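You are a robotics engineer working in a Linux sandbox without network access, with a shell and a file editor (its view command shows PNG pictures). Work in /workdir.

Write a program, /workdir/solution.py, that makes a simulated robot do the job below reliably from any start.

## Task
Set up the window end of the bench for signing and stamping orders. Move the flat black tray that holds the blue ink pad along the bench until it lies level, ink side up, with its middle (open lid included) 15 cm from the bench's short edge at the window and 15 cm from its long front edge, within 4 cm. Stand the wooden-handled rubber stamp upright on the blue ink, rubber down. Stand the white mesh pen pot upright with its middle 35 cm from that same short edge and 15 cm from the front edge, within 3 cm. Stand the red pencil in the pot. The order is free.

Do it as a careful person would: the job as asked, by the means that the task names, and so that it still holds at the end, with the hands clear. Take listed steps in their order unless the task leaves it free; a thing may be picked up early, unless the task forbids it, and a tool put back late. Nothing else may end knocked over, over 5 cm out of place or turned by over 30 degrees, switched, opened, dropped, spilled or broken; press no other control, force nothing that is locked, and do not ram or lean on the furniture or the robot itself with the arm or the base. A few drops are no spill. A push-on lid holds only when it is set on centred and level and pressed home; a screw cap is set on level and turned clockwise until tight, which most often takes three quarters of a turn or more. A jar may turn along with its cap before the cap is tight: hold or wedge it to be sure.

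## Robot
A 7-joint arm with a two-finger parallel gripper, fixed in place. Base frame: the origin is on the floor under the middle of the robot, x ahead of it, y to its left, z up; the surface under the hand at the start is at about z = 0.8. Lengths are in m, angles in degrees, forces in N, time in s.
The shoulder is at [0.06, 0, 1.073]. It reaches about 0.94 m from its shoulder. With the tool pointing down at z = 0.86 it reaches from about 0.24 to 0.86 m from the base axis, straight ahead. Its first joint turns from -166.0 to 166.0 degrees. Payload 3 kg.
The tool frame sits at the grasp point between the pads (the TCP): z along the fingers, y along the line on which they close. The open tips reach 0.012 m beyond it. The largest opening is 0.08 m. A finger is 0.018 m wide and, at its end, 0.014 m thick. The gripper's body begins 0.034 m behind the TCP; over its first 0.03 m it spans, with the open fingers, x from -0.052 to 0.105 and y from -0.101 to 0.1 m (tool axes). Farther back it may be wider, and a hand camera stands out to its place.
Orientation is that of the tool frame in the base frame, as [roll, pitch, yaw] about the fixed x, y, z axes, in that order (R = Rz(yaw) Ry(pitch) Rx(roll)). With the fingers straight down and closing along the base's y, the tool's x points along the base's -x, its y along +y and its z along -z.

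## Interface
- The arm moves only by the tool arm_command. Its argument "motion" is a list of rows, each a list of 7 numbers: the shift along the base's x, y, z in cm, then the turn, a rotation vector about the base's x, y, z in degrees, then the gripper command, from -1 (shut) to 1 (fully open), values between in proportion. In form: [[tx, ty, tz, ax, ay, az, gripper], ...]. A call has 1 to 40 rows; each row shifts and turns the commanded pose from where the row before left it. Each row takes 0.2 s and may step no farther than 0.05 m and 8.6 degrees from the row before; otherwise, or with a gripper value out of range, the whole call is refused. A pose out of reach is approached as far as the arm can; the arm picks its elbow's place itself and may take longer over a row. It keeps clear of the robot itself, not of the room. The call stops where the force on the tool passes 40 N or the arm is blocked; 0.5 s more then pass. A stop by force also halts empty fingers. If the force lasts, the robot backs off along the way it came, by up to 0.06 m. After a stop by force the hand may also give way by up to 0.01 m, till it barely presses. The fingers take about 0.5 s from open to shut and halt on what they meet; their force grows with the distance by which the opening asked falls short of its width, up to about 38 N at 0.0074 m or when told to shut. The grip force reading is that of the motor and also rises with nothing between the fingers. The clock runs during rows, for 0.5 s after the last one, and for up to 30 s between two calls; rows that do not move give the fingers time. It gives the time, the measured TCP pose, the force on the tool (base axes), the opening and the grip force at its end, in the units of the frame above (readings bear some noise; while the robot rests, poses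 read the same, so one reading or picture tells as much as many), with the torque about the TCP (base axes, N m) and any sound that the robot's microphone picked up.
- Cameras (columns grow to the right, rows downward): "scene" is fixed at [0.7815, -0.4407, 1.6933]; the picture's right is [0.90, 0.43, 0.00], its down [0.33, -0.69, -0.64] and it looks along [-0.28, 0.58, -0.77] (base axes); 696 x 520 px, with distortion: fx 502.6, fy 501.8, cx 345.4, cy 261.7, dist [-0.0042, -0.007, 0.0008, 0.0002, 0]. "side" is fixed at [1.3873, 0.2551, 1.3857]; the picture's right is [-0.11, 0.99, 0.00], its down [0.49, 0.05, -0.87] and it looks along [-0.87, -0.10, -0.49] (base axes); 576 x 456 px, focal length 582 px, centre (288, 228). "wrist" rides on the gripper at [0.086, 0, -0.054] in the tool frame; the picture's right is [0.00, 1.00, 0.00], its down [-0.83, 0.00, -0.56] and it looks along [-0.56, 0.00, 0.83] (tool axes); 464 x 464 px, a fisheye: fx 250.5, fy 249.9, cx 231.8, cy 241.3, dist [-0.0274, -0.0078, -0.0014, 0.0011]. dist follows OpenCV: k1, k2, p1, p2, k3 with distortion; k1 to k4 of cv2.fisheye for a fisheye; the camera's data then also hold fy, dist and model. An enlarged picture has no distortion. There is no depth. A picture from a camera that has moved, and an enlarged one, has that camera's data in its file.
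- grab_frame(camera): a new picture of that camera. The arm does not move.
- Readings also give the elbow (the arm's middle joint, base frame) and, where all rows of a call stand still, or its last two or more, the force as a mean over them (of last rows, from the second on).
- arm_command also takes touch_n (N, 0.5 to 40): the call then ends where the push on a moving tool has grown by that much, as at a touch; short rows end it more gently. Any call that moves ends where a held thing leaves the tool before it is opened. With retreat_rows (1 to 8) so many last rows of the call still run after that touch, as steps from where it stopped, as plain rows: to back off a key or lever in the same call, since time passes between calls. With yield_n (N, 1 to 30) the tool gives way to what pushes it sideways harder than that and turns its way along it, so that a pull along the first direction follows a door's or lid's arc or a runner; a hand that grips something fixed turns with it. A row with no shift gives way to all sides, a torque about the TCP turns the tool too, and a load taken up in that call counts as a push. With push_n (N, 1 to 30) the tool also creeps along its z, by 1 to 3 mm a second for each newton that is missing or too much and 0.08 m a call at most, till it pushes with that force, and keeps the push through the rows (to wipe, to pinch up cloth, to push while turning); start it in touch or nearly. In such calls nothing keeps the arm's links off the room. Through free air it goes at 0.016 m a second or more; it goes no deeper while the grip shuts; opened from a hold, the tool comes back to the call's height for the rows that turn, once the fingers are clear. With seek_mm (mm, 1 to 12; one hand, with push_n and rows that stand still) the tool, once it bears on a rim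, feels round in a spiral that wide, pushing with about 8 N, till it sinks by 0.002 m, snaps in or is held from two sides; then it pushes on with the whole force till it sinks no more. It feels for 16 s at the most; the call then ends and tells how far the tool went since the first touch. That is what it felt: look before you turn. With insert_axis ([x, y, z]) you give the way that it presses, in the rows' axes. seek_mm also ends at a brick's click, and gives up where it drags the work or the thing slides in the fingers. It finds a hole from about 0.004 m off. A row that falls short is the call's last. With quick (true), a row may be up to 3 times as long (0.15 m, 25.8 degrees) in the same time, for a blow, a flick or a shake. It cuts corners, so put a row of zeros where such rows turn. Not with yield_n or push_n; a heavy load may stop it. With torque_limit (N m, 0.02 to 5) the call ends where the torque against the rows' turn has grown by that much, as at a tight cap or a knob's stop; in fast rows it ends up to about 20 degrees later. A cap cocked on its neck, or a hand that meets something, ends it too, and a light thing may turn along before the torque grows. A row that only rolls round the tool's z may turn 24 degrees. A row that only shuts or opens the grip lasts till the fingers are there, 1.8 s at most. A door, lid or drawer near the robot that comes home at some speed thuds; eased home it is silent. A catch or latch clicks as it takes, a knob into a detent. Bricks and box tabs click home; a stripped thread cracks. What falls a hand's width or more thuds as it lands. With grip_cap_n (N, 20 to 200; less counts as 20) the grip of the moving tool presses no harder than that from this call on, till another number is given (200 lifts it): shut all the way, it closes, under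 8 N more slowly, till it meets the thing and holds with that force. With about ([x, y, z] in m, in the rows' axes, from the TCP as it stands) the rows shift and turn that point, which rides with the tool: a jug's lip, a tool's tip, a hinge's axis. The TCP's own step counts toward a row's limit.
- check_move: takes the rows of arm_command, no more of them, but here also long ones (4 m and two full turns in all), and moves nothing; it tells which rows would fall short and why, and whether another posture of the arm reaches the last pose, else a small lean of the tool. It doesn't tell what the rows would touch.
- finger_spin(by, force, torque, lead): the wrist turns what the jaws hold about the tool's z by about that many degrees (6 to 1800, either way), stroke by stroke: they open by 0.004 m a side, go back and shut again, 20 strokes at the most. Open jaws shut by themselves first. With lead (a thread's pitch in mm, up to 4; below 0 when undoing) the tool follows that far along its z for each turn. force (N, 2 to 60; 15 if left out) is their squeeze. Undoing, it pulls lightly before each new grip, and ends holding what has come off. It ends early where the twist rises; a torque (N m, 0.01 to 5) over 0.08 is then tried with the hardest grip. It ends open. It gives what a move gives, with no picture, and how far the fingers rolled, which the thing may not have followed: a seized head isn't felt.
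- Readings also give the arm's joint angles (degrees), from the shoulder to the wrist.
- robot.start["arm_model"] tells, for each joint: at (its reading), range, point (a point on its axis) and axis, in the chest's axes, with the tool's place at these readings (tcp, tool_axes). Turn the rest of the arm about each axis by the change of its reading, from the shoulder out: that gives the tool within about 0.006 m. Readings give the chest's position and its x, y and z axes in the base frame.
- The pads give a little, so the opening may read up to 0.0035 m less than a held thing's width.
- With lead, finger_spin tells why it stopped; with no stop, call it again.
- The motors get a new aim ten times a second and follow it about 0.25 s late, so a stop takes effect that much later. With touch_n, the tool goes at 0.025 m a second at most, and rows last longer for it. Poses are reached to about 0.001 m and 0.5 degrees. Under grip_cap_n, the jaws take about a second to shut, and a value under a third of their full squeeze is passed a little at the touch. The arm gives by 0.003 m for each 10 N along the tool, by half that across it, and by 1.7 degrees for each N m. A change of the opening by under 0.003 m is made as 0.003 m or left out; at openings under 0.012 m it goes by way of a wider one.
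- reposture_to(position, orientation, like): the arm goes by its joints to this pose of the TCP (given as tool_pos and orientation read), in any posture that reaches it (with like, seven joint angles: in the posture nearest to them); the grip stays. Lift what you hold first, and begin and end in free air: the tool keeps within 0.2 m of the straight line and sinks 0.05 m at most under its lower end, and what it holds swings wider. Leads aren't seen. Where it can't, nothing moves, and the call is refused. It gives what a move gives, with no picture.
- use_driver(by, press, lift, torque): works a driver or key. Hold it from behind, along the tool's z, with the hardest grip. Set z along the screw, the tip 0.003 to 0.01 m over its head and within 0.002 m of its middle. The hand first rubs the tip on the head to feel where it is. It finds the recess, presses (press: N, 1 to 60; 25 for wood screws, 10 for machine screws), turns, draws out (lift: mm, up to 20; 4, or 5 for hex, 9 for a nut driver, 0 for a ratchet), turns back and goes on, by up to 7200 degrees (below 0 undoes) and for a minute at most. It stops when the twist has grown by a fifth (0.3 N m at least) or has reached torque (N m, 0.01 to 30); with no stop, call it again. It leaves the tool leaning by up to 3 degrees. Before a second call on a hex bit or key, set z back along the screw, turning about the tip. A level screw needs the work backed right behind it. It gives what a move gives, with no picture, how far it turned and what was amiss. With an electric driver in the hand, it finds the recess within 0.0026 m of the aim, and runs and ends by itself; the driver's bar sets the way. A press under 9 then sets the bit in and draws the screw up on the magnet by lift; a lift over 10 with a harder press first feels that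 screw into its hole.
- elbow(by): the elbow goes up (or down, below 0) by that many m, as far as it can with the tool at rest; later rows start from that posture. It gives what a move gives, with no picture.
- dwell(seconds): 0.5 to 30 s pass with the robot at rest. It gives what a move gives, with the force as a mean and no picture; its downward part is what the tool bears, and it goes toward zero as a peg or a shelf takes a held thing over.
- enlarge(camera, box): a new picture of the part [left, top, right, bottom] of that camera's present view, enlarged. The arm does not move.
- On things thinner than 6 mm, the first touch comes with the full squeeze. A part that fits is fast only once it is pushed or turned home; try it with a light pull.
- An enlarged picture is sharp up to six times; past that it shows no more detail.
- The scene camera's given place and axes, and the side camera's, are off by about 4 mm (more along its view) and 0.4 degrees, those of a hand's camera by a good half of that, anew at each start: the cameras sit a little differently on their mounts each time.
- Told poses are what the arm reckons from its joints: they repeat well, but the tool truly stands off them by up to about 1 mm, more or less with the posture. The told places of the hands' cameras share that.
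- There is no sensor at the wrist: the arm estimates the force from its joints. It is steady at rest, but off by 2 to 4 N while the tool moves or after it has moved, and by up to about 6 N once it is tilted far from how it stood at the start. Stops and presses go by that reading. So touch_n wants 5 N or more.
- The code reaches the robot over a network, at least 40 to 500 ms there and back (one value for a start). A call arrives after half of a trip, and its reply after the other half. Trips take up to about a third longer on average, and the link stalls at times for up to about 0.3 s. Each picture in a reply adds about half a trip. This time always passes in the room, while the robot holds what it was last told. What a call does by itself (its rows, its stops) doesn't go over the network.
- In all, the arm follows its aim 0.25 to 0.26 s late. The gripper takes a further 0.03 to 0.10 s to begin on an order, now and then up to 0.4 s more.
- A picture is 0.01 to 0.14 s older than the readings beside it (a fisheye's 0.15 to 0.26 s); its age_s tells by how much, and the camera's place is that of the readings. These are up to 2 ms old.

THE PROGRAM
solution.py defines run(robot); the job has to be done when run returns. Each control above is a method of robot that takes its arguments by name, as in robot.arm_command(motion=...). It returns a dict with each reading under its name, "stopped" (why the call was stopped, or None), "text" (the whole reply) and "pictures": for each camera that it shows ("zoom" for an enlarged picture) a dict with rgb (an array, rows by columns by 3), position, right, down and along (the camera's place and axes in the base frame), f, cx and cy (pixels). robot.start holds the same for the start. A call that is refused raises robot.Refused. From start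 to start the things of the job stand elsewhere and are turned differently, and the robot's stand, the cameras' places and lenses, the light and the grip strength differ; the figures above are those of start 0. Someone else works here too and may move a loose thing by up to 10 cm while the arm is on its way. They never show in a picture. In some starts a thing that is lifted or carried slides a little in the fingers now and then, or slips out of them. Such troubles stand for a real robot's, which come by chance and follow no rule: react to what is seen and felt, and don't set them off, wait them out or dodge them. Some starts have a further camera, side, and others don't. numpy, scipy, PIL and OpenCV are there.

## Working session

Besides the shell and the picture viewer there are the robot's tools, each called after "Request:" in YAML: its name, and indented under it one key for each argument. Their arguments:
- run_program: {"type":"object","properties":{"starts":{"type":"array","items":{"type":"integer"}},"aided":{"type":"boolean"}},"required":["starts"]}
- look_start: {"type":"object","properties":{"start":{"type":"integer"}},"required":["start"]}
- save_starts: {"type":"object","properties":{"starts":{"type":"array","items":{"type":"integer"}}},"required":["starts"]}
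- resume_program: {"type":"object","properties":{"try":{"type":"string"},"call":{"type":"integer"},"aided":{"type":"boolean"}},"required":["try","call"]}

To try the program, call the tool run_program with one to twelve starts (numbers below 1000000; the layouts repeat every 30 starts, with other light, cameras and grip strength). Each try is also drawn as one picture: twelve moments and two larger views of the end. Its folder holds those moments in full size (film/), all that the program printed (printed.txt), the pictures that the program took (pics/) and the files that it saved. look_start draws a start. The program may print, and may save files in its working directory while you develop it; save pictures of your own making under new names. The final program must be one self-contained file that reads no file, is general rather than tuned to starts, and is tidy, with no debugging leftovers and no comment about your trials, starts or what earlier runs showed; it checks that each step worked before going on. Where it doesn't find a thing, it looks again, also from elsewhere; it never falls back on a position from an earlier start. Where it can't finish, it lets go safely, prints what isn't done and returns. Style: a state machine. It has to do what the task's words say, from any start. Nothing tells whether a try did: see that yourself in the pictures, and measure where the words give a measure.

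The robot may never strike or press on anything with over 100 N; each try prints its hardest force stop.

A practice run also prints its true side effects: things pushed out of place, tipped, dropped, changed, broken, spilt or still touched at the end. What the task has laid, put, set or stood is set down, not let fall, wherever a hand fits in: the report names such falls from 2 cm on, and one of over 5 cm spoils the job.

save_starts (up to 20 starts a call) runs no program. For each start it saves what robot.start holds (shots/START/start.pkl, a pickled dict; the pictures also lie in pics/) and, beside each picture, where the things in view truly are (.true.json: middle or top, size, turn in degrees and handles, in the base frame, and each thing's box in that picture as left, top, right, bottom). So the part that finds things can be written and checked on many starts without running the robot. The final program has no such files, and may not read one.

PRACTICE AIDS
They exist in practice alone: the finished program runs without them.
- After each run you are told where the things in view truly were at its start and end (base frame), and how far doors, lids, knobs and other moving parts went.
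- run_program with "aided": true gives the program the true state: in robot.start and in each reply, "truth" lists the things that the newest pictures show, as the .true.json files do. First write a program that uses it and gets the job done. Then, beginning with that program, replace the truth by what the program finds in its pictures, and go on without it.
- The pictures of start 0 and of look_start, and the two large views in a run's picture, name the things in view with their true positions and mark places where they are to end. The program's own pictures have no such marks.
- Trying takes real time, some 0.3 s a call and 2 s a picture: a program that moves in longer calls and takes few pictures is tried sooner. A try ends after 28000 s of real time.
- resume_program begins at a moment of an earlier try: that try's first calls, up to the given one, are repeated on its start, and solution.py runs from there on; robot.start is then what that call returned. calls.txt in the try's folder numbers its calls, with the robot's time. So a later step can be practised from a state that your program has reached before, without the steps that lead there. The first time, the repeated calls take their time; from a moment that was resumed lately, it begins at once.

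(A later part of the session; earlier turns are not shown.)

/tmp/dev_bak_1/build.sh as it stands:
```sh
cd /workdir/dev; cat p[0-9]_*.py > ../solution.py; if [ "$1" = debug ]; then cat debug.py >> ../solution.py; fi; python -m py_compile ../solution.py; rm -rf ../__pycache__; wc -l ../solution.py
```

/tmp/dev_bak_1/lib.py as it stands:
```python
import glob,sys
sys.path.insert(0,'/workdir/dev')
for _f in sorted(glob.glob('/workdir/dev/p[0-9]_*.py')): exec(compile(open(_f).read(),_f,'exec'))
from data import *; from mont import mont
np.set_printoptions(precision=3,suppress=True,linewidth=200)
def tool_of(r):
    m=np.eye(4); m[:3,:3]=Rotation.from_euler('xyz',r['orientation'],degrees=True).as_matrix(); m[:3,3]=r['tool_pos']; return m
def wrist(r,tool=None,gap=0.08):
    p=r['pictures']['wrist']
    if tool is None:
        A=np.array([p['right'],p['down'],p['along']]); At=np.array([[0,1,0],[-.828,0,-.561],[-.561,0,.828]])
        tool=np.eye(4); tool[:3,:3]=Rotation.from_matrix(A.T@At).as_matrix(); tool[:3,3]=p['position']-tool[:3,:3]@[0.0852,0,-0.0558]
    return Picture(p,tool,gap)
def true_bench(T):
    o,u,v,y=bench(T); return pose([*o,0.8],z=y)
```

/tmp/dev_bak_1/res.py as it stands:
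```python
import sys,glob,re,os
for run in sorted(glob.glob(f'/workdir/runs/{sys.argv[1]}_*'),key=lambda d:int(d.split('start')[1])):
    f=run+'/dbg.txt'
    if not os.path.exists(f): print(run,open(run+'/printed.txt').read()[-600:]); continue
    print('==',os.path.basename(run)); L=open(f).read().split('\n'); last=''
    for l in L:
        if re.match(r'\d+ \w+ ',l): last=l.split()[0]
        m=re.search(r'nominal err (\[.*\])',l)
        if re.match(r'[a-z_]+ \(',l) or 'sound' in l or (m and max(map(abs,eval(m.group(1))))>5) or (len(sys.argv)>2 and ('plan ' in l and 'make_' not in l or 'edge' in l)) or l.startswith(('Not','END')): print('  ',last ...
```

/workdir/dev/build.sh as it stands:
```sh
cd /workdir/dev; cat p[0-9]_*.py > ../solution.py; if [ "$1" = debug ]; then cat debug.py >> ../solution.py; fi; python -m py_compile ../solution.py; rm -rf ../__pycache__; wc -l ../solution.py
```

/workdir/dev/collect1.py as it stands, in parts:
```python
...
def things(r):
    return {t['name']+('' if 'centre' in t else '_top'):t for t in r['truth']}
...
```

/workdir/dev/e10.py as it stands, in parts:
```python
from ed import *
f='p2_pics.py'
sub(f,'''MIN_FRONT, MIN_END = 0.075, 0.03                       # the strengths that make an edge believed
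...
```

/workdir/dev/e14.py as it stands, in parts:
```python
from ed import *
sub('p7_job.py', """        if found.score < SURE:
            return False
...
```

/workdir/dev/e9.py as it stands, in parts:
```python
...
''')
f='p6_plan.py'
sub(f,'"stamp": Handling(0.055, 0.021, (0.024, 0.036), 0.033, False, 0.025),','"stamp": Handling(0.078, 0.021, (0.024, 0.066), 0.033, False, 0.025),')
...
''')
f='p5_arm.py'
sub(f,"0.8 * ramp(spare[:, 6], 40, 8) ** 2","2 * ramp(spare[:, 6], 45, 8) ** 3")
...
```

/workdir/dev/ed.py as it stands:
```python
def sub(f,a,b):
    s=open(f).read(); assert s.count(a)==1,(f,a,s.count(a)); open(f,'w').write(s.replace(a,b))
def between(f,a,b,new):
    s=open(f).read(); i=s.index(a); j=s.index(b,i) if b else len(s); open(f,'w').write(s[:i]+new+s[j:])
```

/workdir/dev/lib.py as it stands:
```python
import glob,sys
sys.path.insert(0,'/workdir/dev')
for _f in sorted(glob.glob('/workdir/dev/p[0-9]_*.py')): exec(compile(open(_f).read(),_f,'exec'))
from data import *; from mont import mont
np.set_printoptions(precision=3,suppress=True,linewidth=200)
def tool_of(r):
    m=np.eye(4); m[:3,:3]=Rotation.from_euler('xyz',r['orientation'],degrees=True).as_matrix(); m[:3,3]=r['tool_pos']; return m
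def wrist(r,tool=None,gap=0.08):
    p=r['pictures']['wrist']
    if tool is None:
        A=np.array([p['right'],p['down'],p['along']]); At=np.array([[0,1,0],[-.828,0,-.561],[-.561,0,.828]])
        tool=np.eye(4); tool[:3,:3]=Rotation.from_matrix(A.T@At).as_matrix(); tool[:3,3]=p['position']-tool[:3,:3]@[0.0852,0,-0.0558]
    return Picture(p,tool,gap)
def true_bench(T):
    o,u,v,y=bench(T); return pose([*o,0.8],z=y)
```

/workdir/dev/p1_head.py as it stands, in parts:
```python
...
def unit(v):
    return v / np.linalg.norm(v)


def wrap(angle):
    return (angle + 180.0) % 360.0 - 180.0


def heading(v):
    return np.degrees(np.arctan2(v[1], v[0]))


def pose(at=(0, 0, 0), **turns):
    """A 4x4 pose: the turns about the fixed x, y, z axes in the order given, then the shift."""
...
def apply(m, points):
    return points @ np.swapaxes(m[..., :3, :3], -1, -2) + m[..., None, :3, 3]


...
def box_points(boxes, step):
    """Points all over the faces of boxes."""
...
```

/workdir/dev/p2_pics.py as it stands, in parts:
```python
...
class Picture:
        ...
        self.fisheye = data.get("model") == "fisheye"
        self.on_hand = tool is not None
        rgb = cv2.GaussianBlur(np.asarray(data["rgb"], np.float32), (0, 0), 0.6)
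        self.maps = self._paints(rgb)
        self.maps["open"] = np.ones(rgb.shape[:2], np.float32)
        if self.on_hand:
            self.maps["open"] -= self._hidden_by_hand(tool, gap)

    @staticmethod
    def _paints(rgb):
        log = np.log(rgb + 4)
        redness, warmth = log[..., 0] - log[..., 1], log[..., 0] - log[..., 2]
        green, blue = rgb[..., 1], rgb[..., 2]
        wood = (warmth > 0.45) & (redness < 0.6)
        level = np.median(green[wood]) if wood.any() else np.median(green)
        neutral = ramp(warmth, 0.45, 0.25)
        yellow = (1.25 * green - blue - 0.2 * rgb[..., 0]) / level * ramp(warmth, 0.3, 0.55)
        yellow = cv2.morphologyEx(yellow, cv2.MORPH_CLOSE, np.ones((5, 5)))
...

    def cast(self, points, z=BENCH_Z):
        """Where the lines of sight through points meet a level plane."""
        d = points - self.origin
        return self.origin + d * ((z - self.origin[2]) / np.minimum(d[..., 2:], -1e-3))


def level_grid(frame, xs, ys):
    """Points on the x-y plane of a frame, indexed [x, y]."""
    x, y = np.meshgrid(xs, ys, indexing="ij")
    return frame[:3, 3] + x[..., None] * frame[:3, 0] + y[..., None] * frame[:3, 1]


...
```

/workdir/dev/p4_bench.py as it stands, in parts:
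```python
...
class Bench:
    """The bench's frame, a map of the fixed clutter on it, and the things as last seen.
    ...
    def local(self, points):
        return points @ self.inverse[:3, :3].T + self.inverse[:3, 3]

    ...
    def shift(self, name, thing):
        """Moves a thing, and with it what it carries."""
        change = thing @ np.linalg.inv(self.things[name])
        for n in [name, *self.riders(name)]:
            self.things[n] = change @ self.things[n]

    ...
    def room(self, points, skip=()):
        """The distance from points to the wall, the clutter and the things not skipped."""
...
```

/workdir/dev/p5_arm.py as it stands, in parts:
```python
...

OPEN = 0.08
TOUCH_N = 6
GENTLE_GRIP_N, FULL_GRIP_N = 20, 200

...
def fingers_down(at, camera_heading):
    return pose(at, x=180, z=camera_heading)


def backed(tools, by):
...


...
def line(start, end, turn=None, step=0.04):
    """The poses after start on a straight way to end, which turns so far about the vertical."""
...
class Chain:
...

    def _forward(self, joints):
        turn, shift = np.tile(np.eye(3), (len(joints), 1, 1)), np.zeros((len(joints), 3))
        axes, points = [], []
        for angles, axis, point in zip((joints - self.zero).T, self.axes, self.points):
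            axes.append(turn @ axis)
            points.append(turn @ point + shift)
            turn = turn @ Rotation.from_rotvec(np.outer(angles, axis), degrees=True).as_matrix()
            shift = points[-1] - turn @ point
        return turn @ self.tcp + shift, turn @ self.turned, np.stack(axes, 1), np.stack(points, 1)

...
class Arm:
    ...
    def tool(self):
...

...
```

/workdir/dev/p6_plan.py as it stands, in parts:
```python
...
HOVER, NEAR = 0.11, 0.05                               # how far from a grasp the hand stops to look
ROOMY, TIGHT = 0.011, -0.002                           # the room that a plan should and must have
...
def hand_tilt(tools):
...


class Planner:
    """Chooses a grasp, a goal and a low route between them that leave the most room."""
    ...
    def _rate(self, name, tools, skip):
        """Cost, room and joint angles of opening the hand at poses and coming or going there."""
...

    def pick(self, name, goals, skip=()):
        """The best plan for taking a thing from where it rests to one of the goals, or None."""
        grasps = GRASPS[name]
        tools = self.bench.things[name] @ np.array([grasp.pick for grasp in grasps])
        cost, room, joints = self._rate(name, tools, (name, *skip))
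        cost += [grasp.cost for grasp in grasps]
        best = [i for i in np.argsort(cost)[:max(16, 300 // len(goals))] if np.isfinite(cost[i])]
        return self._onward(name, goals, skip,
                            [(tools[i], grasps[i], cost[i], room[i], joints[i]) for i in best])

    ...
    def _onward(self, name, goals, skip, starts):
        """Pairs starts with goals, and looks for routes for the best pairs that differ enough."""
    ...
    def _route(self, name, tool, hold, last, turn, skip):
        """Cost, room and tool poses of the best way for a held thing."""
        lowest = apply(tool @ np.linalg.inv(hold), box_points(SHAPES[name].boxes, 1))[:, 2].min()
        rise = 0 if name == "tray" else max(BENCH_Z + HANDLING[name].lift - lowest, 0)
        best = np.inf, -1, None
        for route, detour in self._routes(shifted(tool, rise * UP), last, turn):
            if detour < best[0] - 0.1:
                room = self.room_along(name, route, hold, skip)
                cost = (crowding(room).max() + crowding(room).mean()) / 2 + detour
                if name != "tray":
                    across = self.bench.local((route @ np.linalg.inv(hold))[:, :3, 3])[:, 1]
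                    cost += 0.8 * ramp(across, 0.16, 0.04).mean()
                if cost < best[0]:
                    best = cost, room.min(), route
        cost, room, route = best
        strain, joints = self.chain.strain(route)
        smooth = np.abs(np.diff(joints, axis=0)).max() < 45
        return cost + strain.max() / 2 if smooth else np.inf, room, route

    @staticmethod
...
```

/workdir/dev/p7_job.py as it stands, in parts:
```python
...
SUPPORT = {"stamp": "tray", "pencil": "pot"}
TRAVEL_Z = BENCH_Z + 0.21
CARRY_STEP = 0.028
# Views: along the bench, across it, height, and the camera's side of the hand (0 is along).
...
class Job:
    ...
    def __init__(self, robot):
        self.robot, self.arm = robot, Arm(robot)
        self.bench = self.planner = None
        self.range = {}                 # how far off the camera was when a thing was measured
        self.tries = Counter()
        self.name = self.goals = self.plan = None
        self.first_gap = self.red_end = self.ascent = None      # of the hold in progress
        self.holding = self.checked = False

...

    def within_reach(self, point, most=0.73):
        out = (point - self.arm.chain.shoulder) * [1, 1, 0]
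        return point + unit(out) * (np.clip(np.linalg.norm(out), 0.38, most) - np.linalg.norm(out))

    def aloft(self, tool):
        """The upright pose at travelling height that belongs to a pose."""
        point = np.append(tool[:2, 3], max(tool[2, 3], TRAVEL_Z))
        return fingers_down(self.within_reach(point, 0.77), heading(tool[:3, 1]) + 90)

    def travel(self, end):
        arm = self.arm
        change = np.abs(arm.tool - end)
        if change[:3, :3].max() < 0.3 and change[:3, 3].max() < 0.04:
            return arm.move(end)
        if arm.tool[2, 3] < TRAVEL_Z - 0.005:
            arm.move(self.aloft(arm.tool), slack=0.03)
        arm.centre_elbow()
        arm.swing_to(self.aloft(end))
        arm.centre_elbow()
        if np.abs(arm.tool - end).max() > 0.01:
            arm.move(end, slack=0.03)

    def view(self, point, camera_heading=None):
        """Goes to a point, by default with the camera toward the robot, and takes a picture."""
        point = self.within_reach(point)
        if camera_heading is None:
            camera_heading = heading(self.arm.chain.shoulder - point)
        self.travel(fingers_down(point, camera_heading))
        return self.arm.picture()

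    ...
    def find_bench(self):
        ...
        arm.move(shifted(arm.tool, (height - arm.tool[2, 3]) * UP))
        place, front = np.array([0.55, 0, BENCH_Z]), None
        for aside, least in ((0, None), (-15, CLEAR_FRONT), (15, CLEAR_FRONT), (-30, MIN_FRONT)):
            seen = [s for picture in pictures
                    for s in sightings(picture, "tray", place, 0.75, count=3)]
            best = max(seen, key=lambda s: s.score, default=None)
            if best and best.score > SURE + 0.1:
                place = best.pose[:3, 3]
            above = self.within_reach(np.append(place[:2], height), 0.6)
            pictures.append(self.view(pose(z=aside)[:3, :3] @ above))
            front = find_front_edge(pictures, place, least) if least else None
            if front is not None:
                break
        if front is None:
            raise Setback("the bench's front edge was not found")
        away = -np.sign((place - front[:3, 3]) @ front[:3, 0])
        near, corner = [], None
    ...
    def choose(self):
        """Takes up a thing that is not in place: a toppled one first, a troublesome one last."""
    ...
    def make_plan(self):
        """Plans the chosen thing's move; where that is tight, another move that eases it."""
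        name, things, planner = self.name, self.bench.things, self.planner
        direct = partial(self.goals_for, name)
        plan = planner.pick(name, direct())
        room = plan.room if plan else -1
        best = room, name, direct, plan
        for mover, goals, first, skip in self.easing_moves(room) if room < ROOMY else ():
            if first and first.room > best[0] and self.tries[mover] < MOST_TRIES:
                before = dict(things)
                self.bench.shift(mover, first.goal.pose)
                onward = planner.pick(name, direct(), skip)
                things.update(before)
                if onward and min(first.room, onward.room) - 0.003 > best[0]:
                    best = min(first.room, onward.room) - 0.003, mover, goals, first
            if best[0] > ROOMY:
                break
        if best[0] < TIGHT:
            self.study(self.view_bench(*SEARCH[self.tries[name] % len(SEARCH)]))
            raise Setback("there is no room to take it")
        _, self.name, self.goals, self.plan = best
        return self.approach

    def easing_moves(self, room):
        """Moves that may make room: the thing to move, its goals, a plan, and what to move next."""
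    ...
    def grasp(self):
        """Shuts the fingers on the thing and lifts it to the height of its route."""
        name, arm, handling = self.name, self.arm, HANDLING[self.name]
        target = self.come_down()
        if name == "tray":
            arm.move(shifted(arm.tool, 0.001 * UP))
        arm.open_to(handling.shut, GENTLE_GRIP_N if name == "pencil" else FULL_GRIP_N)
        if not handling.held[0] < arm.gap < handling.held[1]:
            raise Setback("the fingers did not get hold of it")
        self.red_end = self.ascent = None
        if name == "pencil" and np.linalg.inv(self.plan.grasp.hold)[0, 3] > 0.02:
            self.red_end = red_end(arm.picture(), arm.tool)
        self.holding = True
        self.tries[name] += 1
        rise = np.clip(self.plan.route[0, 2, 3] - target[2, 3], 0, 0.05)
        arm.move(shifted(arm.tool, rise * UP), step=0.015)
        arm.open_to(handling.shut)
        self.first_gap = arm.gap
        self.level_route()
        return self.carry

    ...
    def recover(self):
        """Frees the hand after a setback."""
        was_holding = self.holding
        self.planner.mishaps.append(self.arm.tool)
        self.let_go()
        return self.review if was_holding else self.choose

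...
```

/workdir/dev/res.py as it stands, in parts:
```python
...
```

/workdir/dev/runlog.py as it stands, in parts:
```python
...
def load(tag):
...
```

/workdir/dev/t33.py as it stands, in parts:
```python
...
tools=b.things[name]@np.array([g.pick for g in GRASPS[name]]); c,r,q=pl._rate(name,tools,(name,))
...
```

```bash
cd /workdir/dev && cat > e15.py <<'EOF'
from ed import *
import re
# unused
between('p2_pics.py', "\n    def cast(self", "\n\ndef level_grid", "")
# reach helpers move to the chain
between('p7_job.py', "    def within_reach(self", "    def travel(self", "")
sub('p7_job.py', "TRAVEL_Z = BENCH_Z + 0.21\n", "")
s=open('p7_job.py').read()
s=s.replace("self.aloft(","arm.chain.aloft(").replace("point = self.within_reach(point)","point = self.arm.chain.within_reach(point)").replace("above = self.within_reach(","above = arm.chain.within_reach(")
open('p7_job.py','w').write(s)
sub('p5_arm.py', "OPEN = 0.08\n", "OPEN = 0.08\nTRAVEL_Z = BENCH_Z + 0.21\n")
sub('p5_arm.py', """    def _forward(self, joints):
""", """    def within_reach(self, point, most=0.73):
        out = (point - self.shoulder) * [1, 1, 0]
        return point + unit(out) * (np.clip(np.linalg.norm(out), 0.38, most) - np.linalg.norm(out))

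    def aloft(self, tool):
        \"\"\"The upright pose at travelling height that belongs to a pose.\"\"\"
        point = np.append(tool[:2, 3], max(tool[2, 3], TRAVEL_Z))
        return fingers_down(self.within_reach(point, 0.77), heading(tool[:3, 1]) + 90)

    def _forward(self, joints):
""")
sub('p5_arm.py', """    @staticmethod
    def wrist_turn(""", """    def way_strains(self, ways):
        \"\"\"The most strain on each of several ways; infinite where the joints would jump.\"\"\"
        ends = np.cumsum([len(way) for way in ways])[:-1]
        strains, joints = [np.split(v, ends) for v in self.strain(np.concatenate(ways))]
        return [strain.max() if np.abs(np.diff(angles, axis=0)).max() < 45 else np.inf
                for strain, angles in zip(strains, joints)]

    @staticmethod
    def wrist_turn(""")
sub('p6_plan.py', """        strain, joints = self.chain.strain(route)
        smooth = np.abs(np.diff(joints, axis=0)).max() < 45
        return cost + strain.max() / 2 if smooth else np.inf, room, route
""", """        return cost + self.chain.way_strains([route])[0] / 2, room, route
""")
sub('p6_plan.py', """        best = [i for i in np.argsort(cost)[:max(16, 300 // len(goals))] if np.isfinite(cost[i])]
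        return""", """        best = np.argsort(cost)[:max(24, 300 // len(goals))]
        cost[best] += np.divide(self.chain.way_strains([self._descent(t) for t in tools[best]]), 4)
        best = best[np.isfinite(cost[best])]
        return""")
sub('p6_plan.py', """    def pick(self, name, goals, skip=()):
""", """    def _descent(self, tool):
        \"\"\"The way down from travelling height to a grasp.\"\"\"
        hover = backed(tool, HOVER)
        aloft = self.chain.aloft(hover)
        return np.concatenate([aloft[None], line(aloft, hover), line(hover, tool)])

    def pick(self, name, goals, skip=()):
""")
sub('p7_job.py', """        self.tries = Counter()
""", """        self.tries = Counter()
        self.balks = 0                  # setbacks since a thing was last got hold of
""")
sub('p7_job.py', """        \"\"\"Plans the chosen thing's move; where that is tight, another move that eases it.\"\"\"
""", """        \"\"\"Plans the chosen thing's move; where that is tight or keeps failing, one to ease it.\"\"\"
""")
sub('p7_job.py', """        best = room, name, direct, plan
        for mover, goals, first, skip in self.easing_moves(room) if room < ROOMY else ():
""", """        best = min(room, 0) if self.balks > 2 else room, name, direct, plan
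        for mover, goals, first, skip in self.easing_moves(room) if best[0] < ROOMY else ():
""")
sub('p7_job.py', """        self.holding = True
        self.tries[name] += 1
""", """        self.holding, self.balks = True, 0
        self.tries[name] += 1
""")
sub('p7_job.py', """        self.planner.mishaps.append(self.arm.tool)
""", """        self.planner.mishaps.append(self.arm.tool)
        self.balks += not was_holding
""")
EOF
python e15.py && sh build.sh debug && awk 'length>100' p[0-9]_*.py; cat t33.py | head -50
```

```text
1727 ../solution.py
from t25 import *
name='stamp'
e=[e for e in L if e['state']=='inspect' and e['name']=='stamp' and e['n']>=int(sys.argv[2])][0]
b.things=dict(e['things']); j.name=name
for n,t in b.things.items(): print(n,b.local(t[:3,3]),'tilt',tilt(t).round(),'z-axis heading in bench',wrap(heading(t[:3,2])-heading(b.frame[:3,0])).round())
print('shoulder',b.local(j.arm.chain.shoulder))
p=pl.pick(name,j.goals_for(name)); print('direct',p and (p.cost,p.room))
tools=b.things[name]@np.array([g.pick for g in GRASPS[name]]); c,r,q=pl._rate(name,tools,(name,))
for i in np.argsort(c)[:10]: print(round(c[i],2),round(r[i],4),hand_tilt(tools[i]).round(),b.frame[:3,:3].T@tools[i][:3,2],b.frame[:3,:3].T@tools[i][:3,0],q[i].round())
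for m,g,p,l in j.easing_moves(-1): print(m,p and (round(p.cost,2),round(p.room,4),b.local(p.goal.pose[:3,3])))
im=np.dstack([b.free[0]*255,b.free[1]*255,b.free[1]*255]).astype(np.uint8).transpose(1,0,2)[::-1]
im=cv2.resize(im,None,fx=3,fy=3,interpolation=0)
ee=b.local(apply(b.things[name],np.array([[0,0,0],[0,0,.078]])))[:,:2]; px=[(int((x+.1)/.005*3),int(im.shape[0]-(y+.1)/.005*3)) for x,y in ee]; cv2.line(im,*px,(0,0,255),3); cv2.circle(im,px[1],9,(0,0,255),-1)
cv2.imwrite('/workdir/m1.png',np.hstack([im,cv2.resize(cv2.imread(e['file']),(480,480))]))
```

```bash
cd /workdir/dev && python - <<'EOF'
from ed import *
between('p6_plan.py', "        best = np.argsort(cost)[:max(24", "        return self._onward(name, goals, skip,\n", """        count = max(16, 300 // len(goals))
        best = np.argsort(cost)[:count + 24]
        cost[best] += np.divide(self.chain.way_strains([self._descent(t) for t in tools[best]]), 4)
        best = [i for i in best[np.argsort(cost[best])[:count]] if np.isfinite(cost[i])]
""")
EOF
sh build.sh debug; cat t25.py; ls ../runs | tr '\n' ' ' | tail -c 1500
```

```text
1728 ../solution.py
from runlog import *
class R: pass
D,L=load(sys.argv[1]); start=pickle.load(open(sorted(glob.glob('/workdir/shots/*/start.pkl'))[0],'rb'))
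r=R(); r.start=start; j=Job(r); b=j.bench=Bench(D['frame'],()); b.free=np.unpackbits(D['free'])[:b.free.size].reshape(b.free.shape)>0; b.things=dict(D['things']); j.planner=pl=Planner(b,j.arm.chain)
if __name__=='__main__':
    P=b.things['pencil']; print('pencil ends',b.local(apply(P,np.array([[-.086,0,0],[.086,0,0]]))),'shoulder',b.local(j.arm.chain.shoulder),'dist',np.linalg.norm((P[:3,3]-j.arm.chain.shoulder)[:2]))
    p=pl.pick('pencil',j.goals_for('pencil')); print('direct',p and (p.cost,p.room))
    p=pl.pick('pencil',j.parking_for('pencil')); print('park',p and (p.cost,p.room))
    for p in pl.rakes():
        b.things['pencil']=p.goal.pose; o=pl.pick('pencil',j.goals_for('pencil')); b.things['pencil']=P
        print('rake',round(p.cost,2),round(p.room,4),b.local(p.goal.pose[:3,3]),'tilt',hand_tilt(P@p.grasp.pick).round(),'onward',o and round(o.room,4))
    im=np.dstack([b.free[0]*255,b.free[1]*255,b.free[1]*255]).astype(np.uint8).transpose(1,0,2)[::-1]
    im=cv2.resize(im,None,fx=3,fy=3,interpolation=0)
    e=b.local(apply(P,np.array([[-.086,0,0],[.086,0,0]])))[:,:2]; px=[(int((x+.1)/.005*3),int(im.shape[0]-(y+.1)/.005*3)) for x,y in e]; cv2.line(im,*px,(0,0,255),3)
    w=[e for e in L if e['state']=='inspect' and e['name']=='pencil'][0]
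    cv2.imwrite('/workdir/m1.png',np.hstack([im,cv2.resize(cv2.imread(w['file']),(480,480))]))
_start5 006_start6 006_start7 006_start8 006_start9 007_start13 007_start14 007_start15 007_start16 007_start17 007_start18 007_start19 007_start34 007_start41 007_start47 007_start62 007_start68 008_start0 009_start0 010_start0 010_start1 010_start2 010_start3 010_start4 010_start5 011_start0 011_start1 011_start10 011_start3 011_start4 011_start6 011_start7 011_start8 012_start3 013_start3 014_start3 015_start13 015_start14 015_start17 015_start18 015_start6 015_start7 016_start11 016_start12 016_start13 016_start14 016_start15 016_start16 016_start19 016_start9 017_start0 017_start1 017_start2 017_start6 018_start0 018_start12 018_start3 018_start8 019_start0 020_start0 020_start5 021_start30 021_start31 021_start32 021_start33 021_start35 021_start36 021_start37 021_start38 021_start39 021_start40 022_start38 022_start39 022_start42 022_start43 022_start44 022_start45 022_start46 022_start48 022_start49 023_start44 024_start44 025_start44 026_start60 026_start61 026_start63 026_start64 026_start65 026_start66 026_start67 026_start69 026_start70 026_start71 027_start106 027_start107 027_start72 027_start73 027_start74 027_start75 027_start76 027_start77 027_start78 027_start79 027_start94 027_start98 028_start107 028_start90 028_start91 028_start92 028_start93 028_start95 028_start96 028_start97 029_start91 030_start91 031_start91 032_start91 033_start20 033_start21 033_start22 033_start23 033_start24 033_start25 033_start26 033_start27 033_start28 033_start29 034_start26 
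```

Request:
resume_program:
  try: "033_start26"
  call: 101
  aided: true

```text
start 26: the program ran to its end; ended at 484 s after 241 calls; force stops 0; side effects: none; picture: runs/035_start26/film.png
truly, at the start (base frame, m): ink pad middle [0.49, 0.236, 0.808], turned 71.0 degrees; bench left end top [0.36, 0.488, 0.8], turned -45.0 degrees; rubber stamp middle [0.466, 0.438, 0.839], turned 165.0 degrees; ink pad top [0.524, 0.224, 0.814], turned 71.0 degrees; pen pot middle [0.672, 0.101, 0.849], turned -7.0 degrees; pencil middle [0.861, -0.179, 0.804], turned 180.0 degrees
truly, at the end (base frame, m): ink pad middle [0.299, 0.526, 0.808], turned 105.0 degrees; bench left end top [0.36, 0.488, 0.8], turned -45.0 degrees; rubber stamp middle [0.333, 0.532, 0.853], turned 105.0 degrees; ink pad top [0.333, 0.535, 0.814], turned 105.0 degrees; pen pot middle [0.434, 0.382, 0.849], turned -9.0 degrees; pencil middle [0.448, 0.373, 0.876], turned -38.0 degrees; measuring jug middle [0.473, 0.757, 0.872], turned 155.0 degrees; wooden clapper middle [0.622, 0.721, 0.822], turned 48.0 degrees
truly, parts that move: water mist bottle trigger turns from 0 (shut) to 20 (open) degrees: -0 at the start, -0 to -0 on the way, -0 at the end
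Done.
END t 483.2 tries {'stamp': 3, 'pot': 3, 'pencil': 1} cpu 27
```

```bash
cd /workdir/runs && sed -n '/survey/,$p' 035_start26/dbg.txt | grep -v "touch\|held gap" | cut -c1-140 | head -80
```

```text
29 survey None t=175 j=[26, -20, 0, 124, 0, 76, -18]
   pencil at [1.052, 0.064, 0.004] tilt 0 err [2, 0, 0]
41 inspect stamp t=196 j=[-10, 34, 10, 69, -6, 78, -10]
     43 reposture_to None [48.1, 10.5, 1.7, 112.9, -0.8, 56.3, 0.5]
45 make_plan stamp t=203 j=[48, 10, 2, 113, -1, 56, 0]
   plan stamp cost 0.65 room 34 to [0.41, 0.1, 0.02] tilt 0/0 n 15 cpu 1.3
45 approach stamp t=203 j=[48, 10, 2, 113, -1, 56, 0]
53 grasp stamp t=213 j=[46, 16, 3, 132, -2, 32, -1]
   feel left 0.3 z 0.8157 f [-0.5, -0.2, 0.4]
66 place stamp t=230 j=[62, 14, -15, 140, 8, 27, 87]
   feel left 0.7 z 0.8244 f [0.0, -0.4, 0.4]
   feel left 25.0 z 0.8160 f [-0.3, -1.4, 1.1]
70 review stamp t=239 j=[62, 3, -16, 139, 1, 38, 91]
   stamp at [0.41, 0.1, 0.016] tilt 90 err [-3, -1, 0]
73 inspect stamp t=241 j=[62, 3, -16, 139, 1, 38, 91]
77 make_plan stamp t=247 j=[60, -7, -21, 134, -3, 52, 3]
   plan stamp cost 1.19 room 17 to [0.41, 0.1, 0.0] tilt 45/45 n 18 cpu 0.2
77 approach stamp t=247 j=[60, -7, -21, 134, -3, 52, 3]
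85 grasp stamp t=260 j=[82, 22, -20, 129, -45, 55, -39]
   feel left 0.9 z 0.8168 f [-0.4, -1.5, -2.5]
98 place stamp t=278 j=[34, 16, -8, 128, 50, 66, -144]
   feel left 0.4 z 0.8697 f [-0.3, -0.1, 2.3]
   feel left 23.5 z 0.8605 f [0.3, -0.7, 3.2]
102 review stamp t=287 j=[28, 16, -11, 121, 43, 75, -143]
   stamp at [0.411, 0.097, 0.0] tilt 0 err [-1, -4, 0]
109 inspect stamp t=297 j=[36, -7, 3, 133, 0, 54, 4]
112 make_plan stamp t=300 j=[36, -7, 3, 135, 1, 52, -1]
   plan stamp cost 0.29 room 17 to [0.18, 0.18, 0.01] tilt 0/0 n 11 cpu 1.4
112 approach stamp t=300 j=[36, -7, 3, 135, 1, 52, -1]
120 grasp stamp t=309 j=[36, 5, 3, 140, 0, 35, -6]
   feel left 0.9 z 0.8552 f [0.8, 0.0, 0.6]
130 place stamp t=324 j=[48, 23, 15, 117, -9, 41, -35]
   feel left 0.2 z 0.8779 f [0.6, -0.3, -0.1]
   feel left 24.8 z 0.8698 f [0.3, -1.4, 1.2]
134 review stamp t=331 j=[46, 14, 18, 115, -5, 52, -38]
   stamp at [0.177, 0.182, 0.014] tilt 0 err [3, -2, 0]
137 inspect pot t=334 j=[46, 14, 18, 114, -5, 52, -38]
141 make_plan pot t=340 j=[17, 14, -8, 108, 2, 58, -2]
   plan pot cost 0.10 room 76 to [0.35, 0.15, 0.0] tilt 0/0 n 16 cpu 0.6
141 approach pot t=340 j=[17, 14, -8, 108, 2, 58, -2]
   pencil at [1.053, 0.065, 0.004] tilt 0 err [3, 0, 0]
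149 grasp pot t=349 j=[14, 24, -9, 108, 5, 49, -27]
   feel left 1.2 z 0.8848 f [0.9, -1.2, 0.3]
     160 arm_command stopped in row 7: the held thing left the tool; the commanded pose is now the measured one [37.0, 10.7, 1.6, 131.2, -1.
carry (pot): stopped in row 7: the held thing left the tool; the commanded pose is now the measured one
160 recover pot t=364 j=[37, 11, 2, 131, -1, 38, 10]
163 review pot t=368 j=[37, 6, 2, 130, -1, 44, 10]
   pot at [0.404, 0.149, 0.0] tilt 0 err [-1, -2, 0]
166 inspect pot t=370 j=[37, 6, 2, 130, -1, 44, 10]
170 make_plan pot t=374 j=[37, 1, 3, 125, 0, 54, 0]
   plan pot cost 0.07 room 76 to [0.35, 0.15, 0.0] tilt 0/0 n 4 cpu 0.3
170 approach pot t=374 j=[37, 1, 3, 125, 0, 54, 0]
178 grasp pot t=384 j=[34, 5, 2, 134, -1, 40, 38]
   feel left 0.7 z 0.8845 f [0.5, -0.4, 0.5]
188 place pot t=397 j=[38, 8, 5, 136, -1, 36, 44]
   feel left 0.4 z 0.8920 f [0.2, -1.0, -1.2]
   feel left 26.1 z 0.8851 f [0.7, -0.6, 0.1]
192 review pot t=405 j=[37, -1, 6, 132, 1, 49, 42]
   pot at [0.352, 0.145, 0.0] tilt 0 err [-2, -3, 0]
195 inspect pencil t=407 j=[37, -1, 6, 132, 0, 49, 42]
   pencil at [1.052, 0.059, 0.004] tilt 0 err [-2, -3, 0]
199 make_plan pencil t=414 j=[-2, 37, -16, 74, 10, 71, -5]
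   plan pencil cost 1.46 room 24 to [0.37, 0.15, 0.08] tilt 22/44 n 38 cpu 1.0
199 approach pencil t=414 j=[-2, 37, -16, 74, 10, 71, -5]
207 grasp pencil t=423 j=[-8, 43, -7, 95, 23, 22, -31]
   feel left 6.1 z 0.8151 f [-0.4, -1.2, -0.8]
226 place pencil t=452 j=[10, 2, 44, 124, -50, 68, -61]
   feel left 1.0 z 0.9981 f [-1.2, -2.2, -0.8]
   feel left 1.6 z 0.9485 f [-0.8, -2.3, -2.2]
   feel left 0.9 z 0.9381 f [0.0, -0.8, -1.3]
231 review pencil t=466 j=[20, 11, 47, 120, -52, 77, -49]
   pencil at [0.371, 0.155, 0.075] tilt 53 err [4, -1, -1]
234 check pencil t=469 j=[20, 11, 47, 120, -52, 77, -49]
     235 reposture_to None [63.2, 7.5, 1.0, 120.9, -45.5, 71.9, -52.9]
   pencil at [0.372, 0.148, 0.07] tilt 48 err [0, -6, -6]
241 finish None t=483 j=[53, -1, -2, 121, 0, 59, 87]
Done.
END t 483.2 tries {'stamp': 3, 'pot': 3, 'pencil': 1} cpu 27
```

```bash
cd /workdir/dev && nproc && cat runlog.py | head -20 && cat > t51.py <<'EOF'
# offline planning loop with a randomly fallen stamp / pencil
import sys,os; os.environ['OMP_NUM_THREADS']='1'; os.environ['OPENBLAS_NUM_THREADS']='1'
from runlog import *
import builtins,time,multiprocessing as mp
print=builtins.print
class R: pass
start=pickle.load(open(sorted(glob.glob('/workdir/shots/*/start.pkl'))[0],'rb'))
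tags=[os.path.basename(d) for d in sorted(glob.glob('/workdir/runs/02[678]_*'))]
def setup(tag):
    D,L=load(tag); r=R(); r.start=start; j=Job(r); b=j.bench=Bench(D['frame'],()); b.free=np.unpackbits(D['free'])[:b.free.size].reshape(b.free.shape)>0
    j.planner=Planner(b,j.arm.chain); first=[e for e in L if e['state']=='inspect'][0]['things']
    j.study=lambda *a:[]; j.view_bench=lambda *a:None
    return j,b,dict(first),dict(D['things'])
def loop(j,b):
    out=[]
    for _ in range(12):
        s=j.choose()
        if s.__name__!='inspect': return out,s.__name__=='check' and all(map(j.in_place,TASKS))
        want=j.name
        try: j.make_plan()
        except Setback as e: out.append(f'X{want}'); j.tries[want]+=4; continue
        out.append(f'{j.name}{"" if j.plan.route is not None else "R"}:{j.plan.room*1000:.0f}/{j.plan.cost:.1f}'); b.shift(j.name,j.plan.goal.pose); j.tries[j.name]+=1
    return out,False
def one(a):
    mode,k=a; rng=np.random.default_rng(k); tag=tags[k%len(tags)]; j,b,first,last=setup(tag); t0=time.process_time()
    if len(first)<4: return None
    b.things=dict(first); where=None
    if mode!='plain':
        if mode=='pencil': b.things=dict(last)
        elif rng.random()<.6: b.things['tray']=last['tray']
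        for _ in range(200):
            u=rng.random(); tgt=b.things['tray' if mode=='stamp' else 'pot']
            p=first[mode][:3,3]*u+tgt[:3,3]*(1-u)+np.append(rng.normal(0,.035,2),0); p[2]=BENCH_Z
            th=pose(p,z=rng.uniform(0,360))@(STAMP_LYING if mode=='stamp' else SHAPES['pencil'].rests[0].pose); b.things[mode]=th
            pts=apply(th,box_points(SHAPES[mode].boxes,.02))
            if b.room(pts,(mode,)).min()>0.001 and b.local(pts)[:,1].min()>0: break
        where=b.local(th[:3,3])[:2].round(2).tolist(),round(wrap(heading(th[:3,2 if mode=='stamp' else 0])-heading(b.frame[:3,0])))
    out,ok=loop(j,b); return k,tag,where,ok,out,round(time.process_time()-t0)
if __name__=='__main__':
    mode,n=sys.argv[1],int(sys.argv[2])
    with mp.Pool(int(os.popen('nproc').read())) as P: res=[r for r in P.map(one,[(mode,k) for k in range(n)],1) if r]
    from collections import Counter
    print(mode,'ok',sum(r[3] for r in res),'of',len(res),'moves',sorted(Counter(len(r[4]) for r in res).items()),'cpu max',max(r[5] for r in res))
    for r in res:
        rooms=[int(o.split(':')[1].split('/')[0]) for o in r[4] if ':' in o]; costs=[float(o.split('/')[1]) for o in r[4] if ':' in o]
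        if not r[3] or min(rooms,default=0)<5 or max(costs,default=0)>2.6 or len(r[4])>{'stamp':7,'pencil':2,'plain':5}[mode]: print(*r)
EOF
time python t51.py plain 30
```

```text
2
from lib import *
import pickle,os,json
NM={'tray':'ink pad','stamp':'rubber stamp','pot':'pen pot','pencil':'pencil'}
def load(tag):
    run=sorted(glob.glob(f'/workdir/runs/{tag}*'))[0]
    D=pickle.load(open(run+'/log.pkl','rb')); files=sorted(glob.glob(run+'/pics/*.json'),key=lambda f:int(os.path.basename(f).split('_')[0]))
    metas=[(f,json.load(open(f))) for f in files]; out=[]; k=0
    for e in D['log']:
        for c,p in e['cams'].items():
            if e['n']==0 and os.path.exists(run+f'/pics/000_{c}.json'): f=run+f'/pics/000_{c}.json'
            else:
                while not(metas[k][0].endswith(f'_{c}.json') and '/000_' not in metas[k][0]): k+=1
                f=metas[k][0]; k+=1
            out.append(dict(e,cam=c,data=p,file=f[:-5]+'.png'))
    return D,out
def pic(e):
    d=dict(e['data'],rgb=cv2.imread(e['file'])[:,:,::-1])
    return Picture(d,e['tool'],e['gap']) if e['cam']=='wrist' and e['tool'] is not None else Picture(d)
def truth(e,name):
    for t in e['truth'] or []:
plain ok 30 of 30 moves [(4, 18), (5, 9), (6, 3)] cpu max 14
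3 026_start64 None True ['tray:23/0.1', 'stamp:2/3.1', 'pot:17/0.3', 'pencil:23/1.0'] 6
11 027_start107 None True ['stamp:28/0.4', 'tray:28/0.1', 'stamp:17/0.3', 'pot:61/0.0', 'pencilR:11/0.5', 'pencil:18/1.3'] 14
17 027_start77 None True ['stamp:27/0.4', 'tray:23/0.1', 'stamp:17/0.3', 'pot:61/0.0', 'pencilR:11/0.5', 'pencil:18/1.3'] 12
20 027_start94 None True ['tray:23/0.1', 'stamp:2/1.6', 'pot:17/0.2', 'pencil:24/1.0'] 6
22 028_start107 None True ['stamp:30/0.4', 'tray:28/0.1', 'stamp:17/0.4', 'pot:62/0.0', 'pencilR:11/0.5', 'pencil:18/1.3'] 14
real	2m48.469s
user	2m40.474s
sys	0m2.872s
```

```bash
cd /workdir/dev && wc -l ../solution.py && (timeout 560 python t51.py stamp 60 2>&1 | cut -c1-220)
```

```text
1728 ../solution.py
stamp ok 58 of 60 moves [(4, 1), (5, 32), (6, 21), (7, 4), (8, 2)] cpu max 23
10 027_start106 ([0.53, 0.16], 139) True ['stamp:2/1.4', 'stamp:16/1.9', 'stamp:17/0.4', 'tray:25/0.1', 'pot:42/0.1', 'pencil:24/0.9'] 9
14 027_start74 ([0.49, 0.19], 123) True ['stamp:16/0.6', 'stamp:16/1.8', 'stamp:24/0.4', 'tray:30/0.1', 'stamp:17/0.3', 'pot:62/0.1', 'pencil:23/0.5', 'pencil:21/1.3'] 10
16 027_start76 ([0.22, 0.26], 179) False ['Xstamp', 'Xstamp', 'pot:40/0.1', 'pencil:24/0.9', 'Xstamp'] 8
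34 026_start65 ([0.33, 0.3], 129) False ['Xstamp', 'Xstamp', 'pot:70/0.1', 'pencil:21/1.4', 'Xstamp'] 7
41 027_start107 ([0.61, 0.07], 77) True ['stamp:15/1.0', 'stamp:16/1.9', 'stamp:49/0.2', 'tray:28/0.1', 'stamp:17/0.3', 'pot:61/0.0', 'pencilR:11/0.5', 'pencil:18/1.3'] 20
```

```bash
cd /workdir/dev && cat > t52.py <<'EOF'
import t51,sys
from t51 import *
ims=[]
def lp(j,b):
    name=MODE
    tools=b.things[name]@np.array([g.pick for g in GRASPS[name]]); c,r,q=j.planner._rate(name,tools,(name,))
    for i in np.argsort(c)[:4]: print('  pick',round(c[i],2),round(r[i],4),hand_tilt(tools[i]).round(),q[i].round())
    j.name=name
    for m,g,p,l in j.easing_moves(-1): print('  ',m,p and (round(p.cost,2),round(p.room,4),b.local(p.goal.pose[:3,3]).round(2)))
    im=np.dstack([b.free[0]*255,b.free[1]*255,b.free[1]*255]).astype(np.uint8).transpose(1,0,2)[::-1]
    im=cv2.resize(im,None,fx=3,fy=3,interpolation=0)
    for n,t in b.things.items():
        for x,y in b.local(apply(t,box_points(SHAPES[n].boxes,.01)))[:,:2]: cv2.circle(im,(int((x+.1)/.005*3),int(im.shape[0]-(y+.1)/.005*3)),1,(0,0,255) if n==name else (0,160,0),-1)
    ims.append(im[100:,:760]); return [],True
t51.loop=lp; MODE=sys.argv[1]
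for k in sys.argv[2:]: print(one((MODE,int(k))))
cv2.imwrite('/workdir/m1.png',np.vstack(ims))
EOF
python t52.py stamp 16 34
```

```text
  pick 1.31 -0.0021 20.0 [ 60.  41.   0. 100.  32.  38. -99.]
  pick 1.35 -0.0021 20.0 [ 60.  40.   0. 100.  32.  38.  81.]
  pick 1.36 -0.0027 0.0 [ 63.  41.   0.  97.   0.  42. -71.]
  pick 3.07 -0.0027 0.0 [ 63.  41.   0.  97.   0.  42. 109.]
   pot (np.float64(0.2), np.float64(0.0402), array([0.71, 0.14, 0.  ]))
   stamp (np.float64(1.94), np.float64(-0.0027), array([0.35, 0.12, 0.02]))
   stamp (np.float64(1.94), np.float64(-0.0027), array([0.32, 0.1 , 0.02]))
   stamp (np.float64(2.31), np.float64(-0.0021), array([0.32, 0.1 , 0.02]))
   stamp (np.float64(2.04), np.float64(-0.0027), array([0.32, 0.1 , 0.02]))
   stamp (np.float64(47.0), np.float64(-0.1155), array([0.29, 0.24, 0.  ]))
(16, '027_start76', ([0.22, 0.26], 179), True, [], 2)
  pick 2.3 -0.0075 0.0 [ 50.  53.   0.  75.   0.  52. -34.]
  pick 7.15 -0.0175 20.0 [ 51.  57.   0.  66. -11.  74. -29.]
  pick 15.84 -0.0249 0.0 [ 48.  46.   0.  89.   0.  45. -36.]
  pick 26.35 -0.0294 20.0 [ 48.  42.   0. 102.  31.  23. -63.]
   stamp (np.float64(3.82), np.float64(-0.0075), array([0.35, 0.12, 0.02]))
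   stamp (np.float64(3.79), np.float64(-0.0075), array([0.35, 0.12, 0.02]))
   stamp (np.float64(4.01), np.float64(-0.0075), array([0.41, 0.1 , 0.02]))
   stamp (np.float64(3.95), np.float64(-0.0075), array([0.32, 0.1 , 0.02]))
   stamp None
(34, '026_start65', ([0.33, 0.3], 129), True, [], 1)
```

View /workdir/m1.png

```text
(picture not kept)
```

```bash
cd /workdir/dev && (timeout 560 python t51.py pencil 120 2>&1 | cut -c1-220)
```

```text
pencil ok 118 of 120 moves [(1, 97), (2, 20), (3, 3)] cpu max 10
11 027_start107 ([0.42, 0.17], 92) True ['pencil:3/2.5'] 1
20 027_start94 ([0.43, 0.18], -82) True ['pencil:2/2.4'] 2
34 026_start65 ([0.26, 0.18], -81) False ['Xpencil', 'Xpencil', 'Xpencil'] 9
41 027_start107 ([0.96, 0.25], -17) True ['pencilR:18/0.4', 'pencil:44/0.2', 'pencil:24/0.9'] 8
53 028_start90 ([0.39, 0.19], -66) False ['Xpencil', 'Xpencil', 'Xpencil'] 10
111 027_start98 ([0.43, 0.13], -78) True ['pencil:10/2.8'] 3
113 028_start90 ([0.41, 0.16], -95) True ['pencil:2/2.5'] 1
```

Request:
run_program:
  starts: [23,27]
  aided: true

```text
start 23: the program ran to its end; ended at 295 s after 201 calls; force stops 0; side effects: none; picture: runs/036_start23/film.png
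truly, at the start (base frame, m): ink pad middle [0.509, 0.205, 0.808], turned 125.0 degrees; bench left end top [0.325, 0.523, 0.8], turned -45.0 degrees; rubber stamp middle [0.658, 0.308, 0.839], turned 132.0 degrees; ink pad top [0.539, 0.226, 0.814], turned 125.0 degrees; pen pot middle [0.658, 0.032, 0.849], turned -45.0 degrees; pencil middle [0.798, -0.048, 0.804], turned -60.0 degrees
truly, at the end (base frame, m): ink pad middle [0.256, 0.568, 0.808], turned 120.0 degrees; bench left end top [0.325, 0.523, 0.8], turned -45.0 degrees; rubber stamp middle [0.286, 0.587, 0.853], turned 120.0 degrees; ink pad top [0.288, 0.586, 0.814], turned 120.0 degrees; pen pot middle [0.392, 0.426, 0.849], turned -45.0 degrees; pencil middle [0.381, 0.436, 0.875], turned -59.0 degrees; measuring jug middle [0.438, 0.792, 0.872], turned 155.0 degrees; wooden clapper middle [0.587, 0.757, 0.822], turned 48.0 degrees
truly, parts that move: water mist bottle trigger turns from 0 (shut) to 20 (open) degrees: -0 at the start, -0 to -0 on the way, -0 at the end
Done.
END t 294.0 tries {'tray': 1, 'stamp': 1, 'pot': 1, 'pencil': 3} cpu 22

start 27: the program ran to its end; ended at 241 s after 173 calls; force stops 0; side effects: none; picture: runs/036_start27/film.png
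truly, at the start (base frame, m): ink pad middle [0.439, 0.286, 0.808], turned 72.0 degrees; bench left end top [0.29, 0.559, 0.8], turned -45.0 degrees; rubber stamp middle [0.466, 0.661, 0.839], turned 122.0 degrees; ink pad top [0.473, 0.275, 0.814], turned 72.0 degrees; pen pot middle [0.649, 0.034, 0.849], turned 154.0 degrees; pencil middle [0.81, -0.065, 0.804], turned 156.0 degrees
truly, at the end (base frame, m): ink pad middle [0.219, 0.598, 0.808], turned 75.0 degrees; bench left end top [0.29, 0.559, 0.8], turned -45.0 degrees; rubber stamp middle [0.253, 0.587, 0.853], turned 76.0 degrees; ink pad top [0.253, 0.589, 0.814], turned 75.0 degrees; pen pot middle [0.362, 0.455, 0.849], turned 152.0 degrees; pencil middle [0.347, 0.462, 0.876], turned 145.0 degrees; measuring jug middle [0.403, 0.827, 0.872], turned 155.0 degrees; wooden clapper middle [0.551, 0.792, 0.822], turned 48.0 degrees
truly, parts that move: water mist bottle trigger turns from 0 (shut) to 20 (open) degrees: -0 at the start, -0 to -0 on the way, -0 at the end
Done.
END t 240.3 tries {'tray': 1, 'stamp': 1, 'pot': 1, 'pencil': 1} cpu 19
```

```bash
cd /workdir/dev && python res.py 036; sed -n '/survey/,/review tray/p' ../runs/036_start23/dbg.txt | grep -v touch | cut -c1-140 | head -50
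```

```text
== 036_start23
   143 carry (pencil): stopped in row 8: the held thing left the tool; the commanded pose is now the measured one
   201 END t 294.0 tries {'tray': 1, 'stamp': 1, 'pot': 1, 'pencil': 3} cpu 22
== 036_start27
   173 END t 240.3 tries {'tray': 1, 'stamp': 1, 'pot': 1, 'pencil': 1} cpu 19
18 survey None t=22 j=[55, 0, 5, 110, 0, 70, 16]
30 inspect tray t=40 j=[6, 24, -9, 84, 4, 72, -12]
33 make_plan tray t=44 j=[21, -5, 3, 132, 0, 53, 0]
   plan tray cost 0.15 room 36 to [0.15, 0.15, 0.0] tilt 0/0 n 19 cpu 0.2
33 approach tray t=44 j=[21, -5, 3, 132, 0, 53, 0]
41 grasp tray t=54 j=[18, 8, 0, 144, 0, 29, -17]
   feel left 5.0 z 0.8160 f [-1.2, 0.2, 1.1]
   held gap 0.0021 nominal err [-3, -1, 0]
   held gap 0.0021 nominal err [-2, -1, 0]
   held gap 0.0021 nominal err [-2, -1, 0]
55 place tray t=73 j=[62, 24, 6, 129, -6, 27, 43]
57 review tray t=77 j=[61, 10, 9, 129, -2, 41, 41]
```

```bash
cd /workdir && awk 'NR>=38 && NR<=76' runs/033_start23/calls.txt | sed 's/ s arm_command//' | tr '\n' ';'; echo; tail -n 42 runs/033_start27/calls.txt | sed 's/ s arm_command//' | tr '\n' ';'; cat > solution.py <<'EOF'
def run(robot):
    r=robot.start
    print({k:r.get(k) for k in ('stopped','tool_pos','finger_gap','finger_force','wrist_force')})
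    r=robot.dwell(seconds=0.5)
    print({k:r.get(k) for k in ('stopped','tool_pos','finger_gap','finger_force','wrist_force')})
    robot.grab_frame(camera='wrist')
EOF
```

```text
38 52.4 s grab_frame;39 54.9;40 56.1 s dwell;41 56.3 s grab_frame;42 58.1;43 62.0;44 62.8;45 63.9;46 65.0;47 66.9;48 68.4;49 69.7;50 70.7;51 71.9 s dwell;52 72.1 s grab_frame;53 74.0;54 75.3;55 76.6;56 77.8 s dwell;57 78.0 s grab_frame;58 80.3;59 81.5 s dwell;60 81.7 s grab_frame;61 83.6;62 87.4;63 88.3;64 89.4;65 90.5;66 92.4;67 93.6;68 94.9;69 96.0;70 97.2 s dwell;71 97.3 s grab_frame;72 99.7;73 101.0;74 102.2;75 103.4 s dwell;76 103.5 s grab_frame;
180 235.0 s dwell;181 235.1 s grab_frame;182 236.8;183 237.9 s dwell;184 238.0 s grab_frame;185 238.9;186 242.7;187 245.5;188 246.6 s dwell;189 246.7 s grab_frame;190 247.8;191 248.6;192 249.7 s dwell;193 249.8 s grab_frame;194 252.8;195 254.0 s dwell;196 254.1 s grab_frame;197 256.4;198 257.5 s dwell;199 257.6 s grab_frame;200 259.1;201 260.2 s dwell;202 260.4 s grab_frame;203 264.3;204 265.4 s dwell;205 265.6 s grab_frame;206 267.8;207 268.6;208 269.8;209 270.6;210 271.8 s dwell;211 271.9 s grab_frame;212 277.1;213 278.8 s reposture_to;214 279.9 s dwell;215 280.0 s grab_frame;216 281.8;217 282.9 s dwell;218 283.0 s grab_frame;219 286.4;220 287.6 s dwell;221 287.6 s grab_frame;
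```

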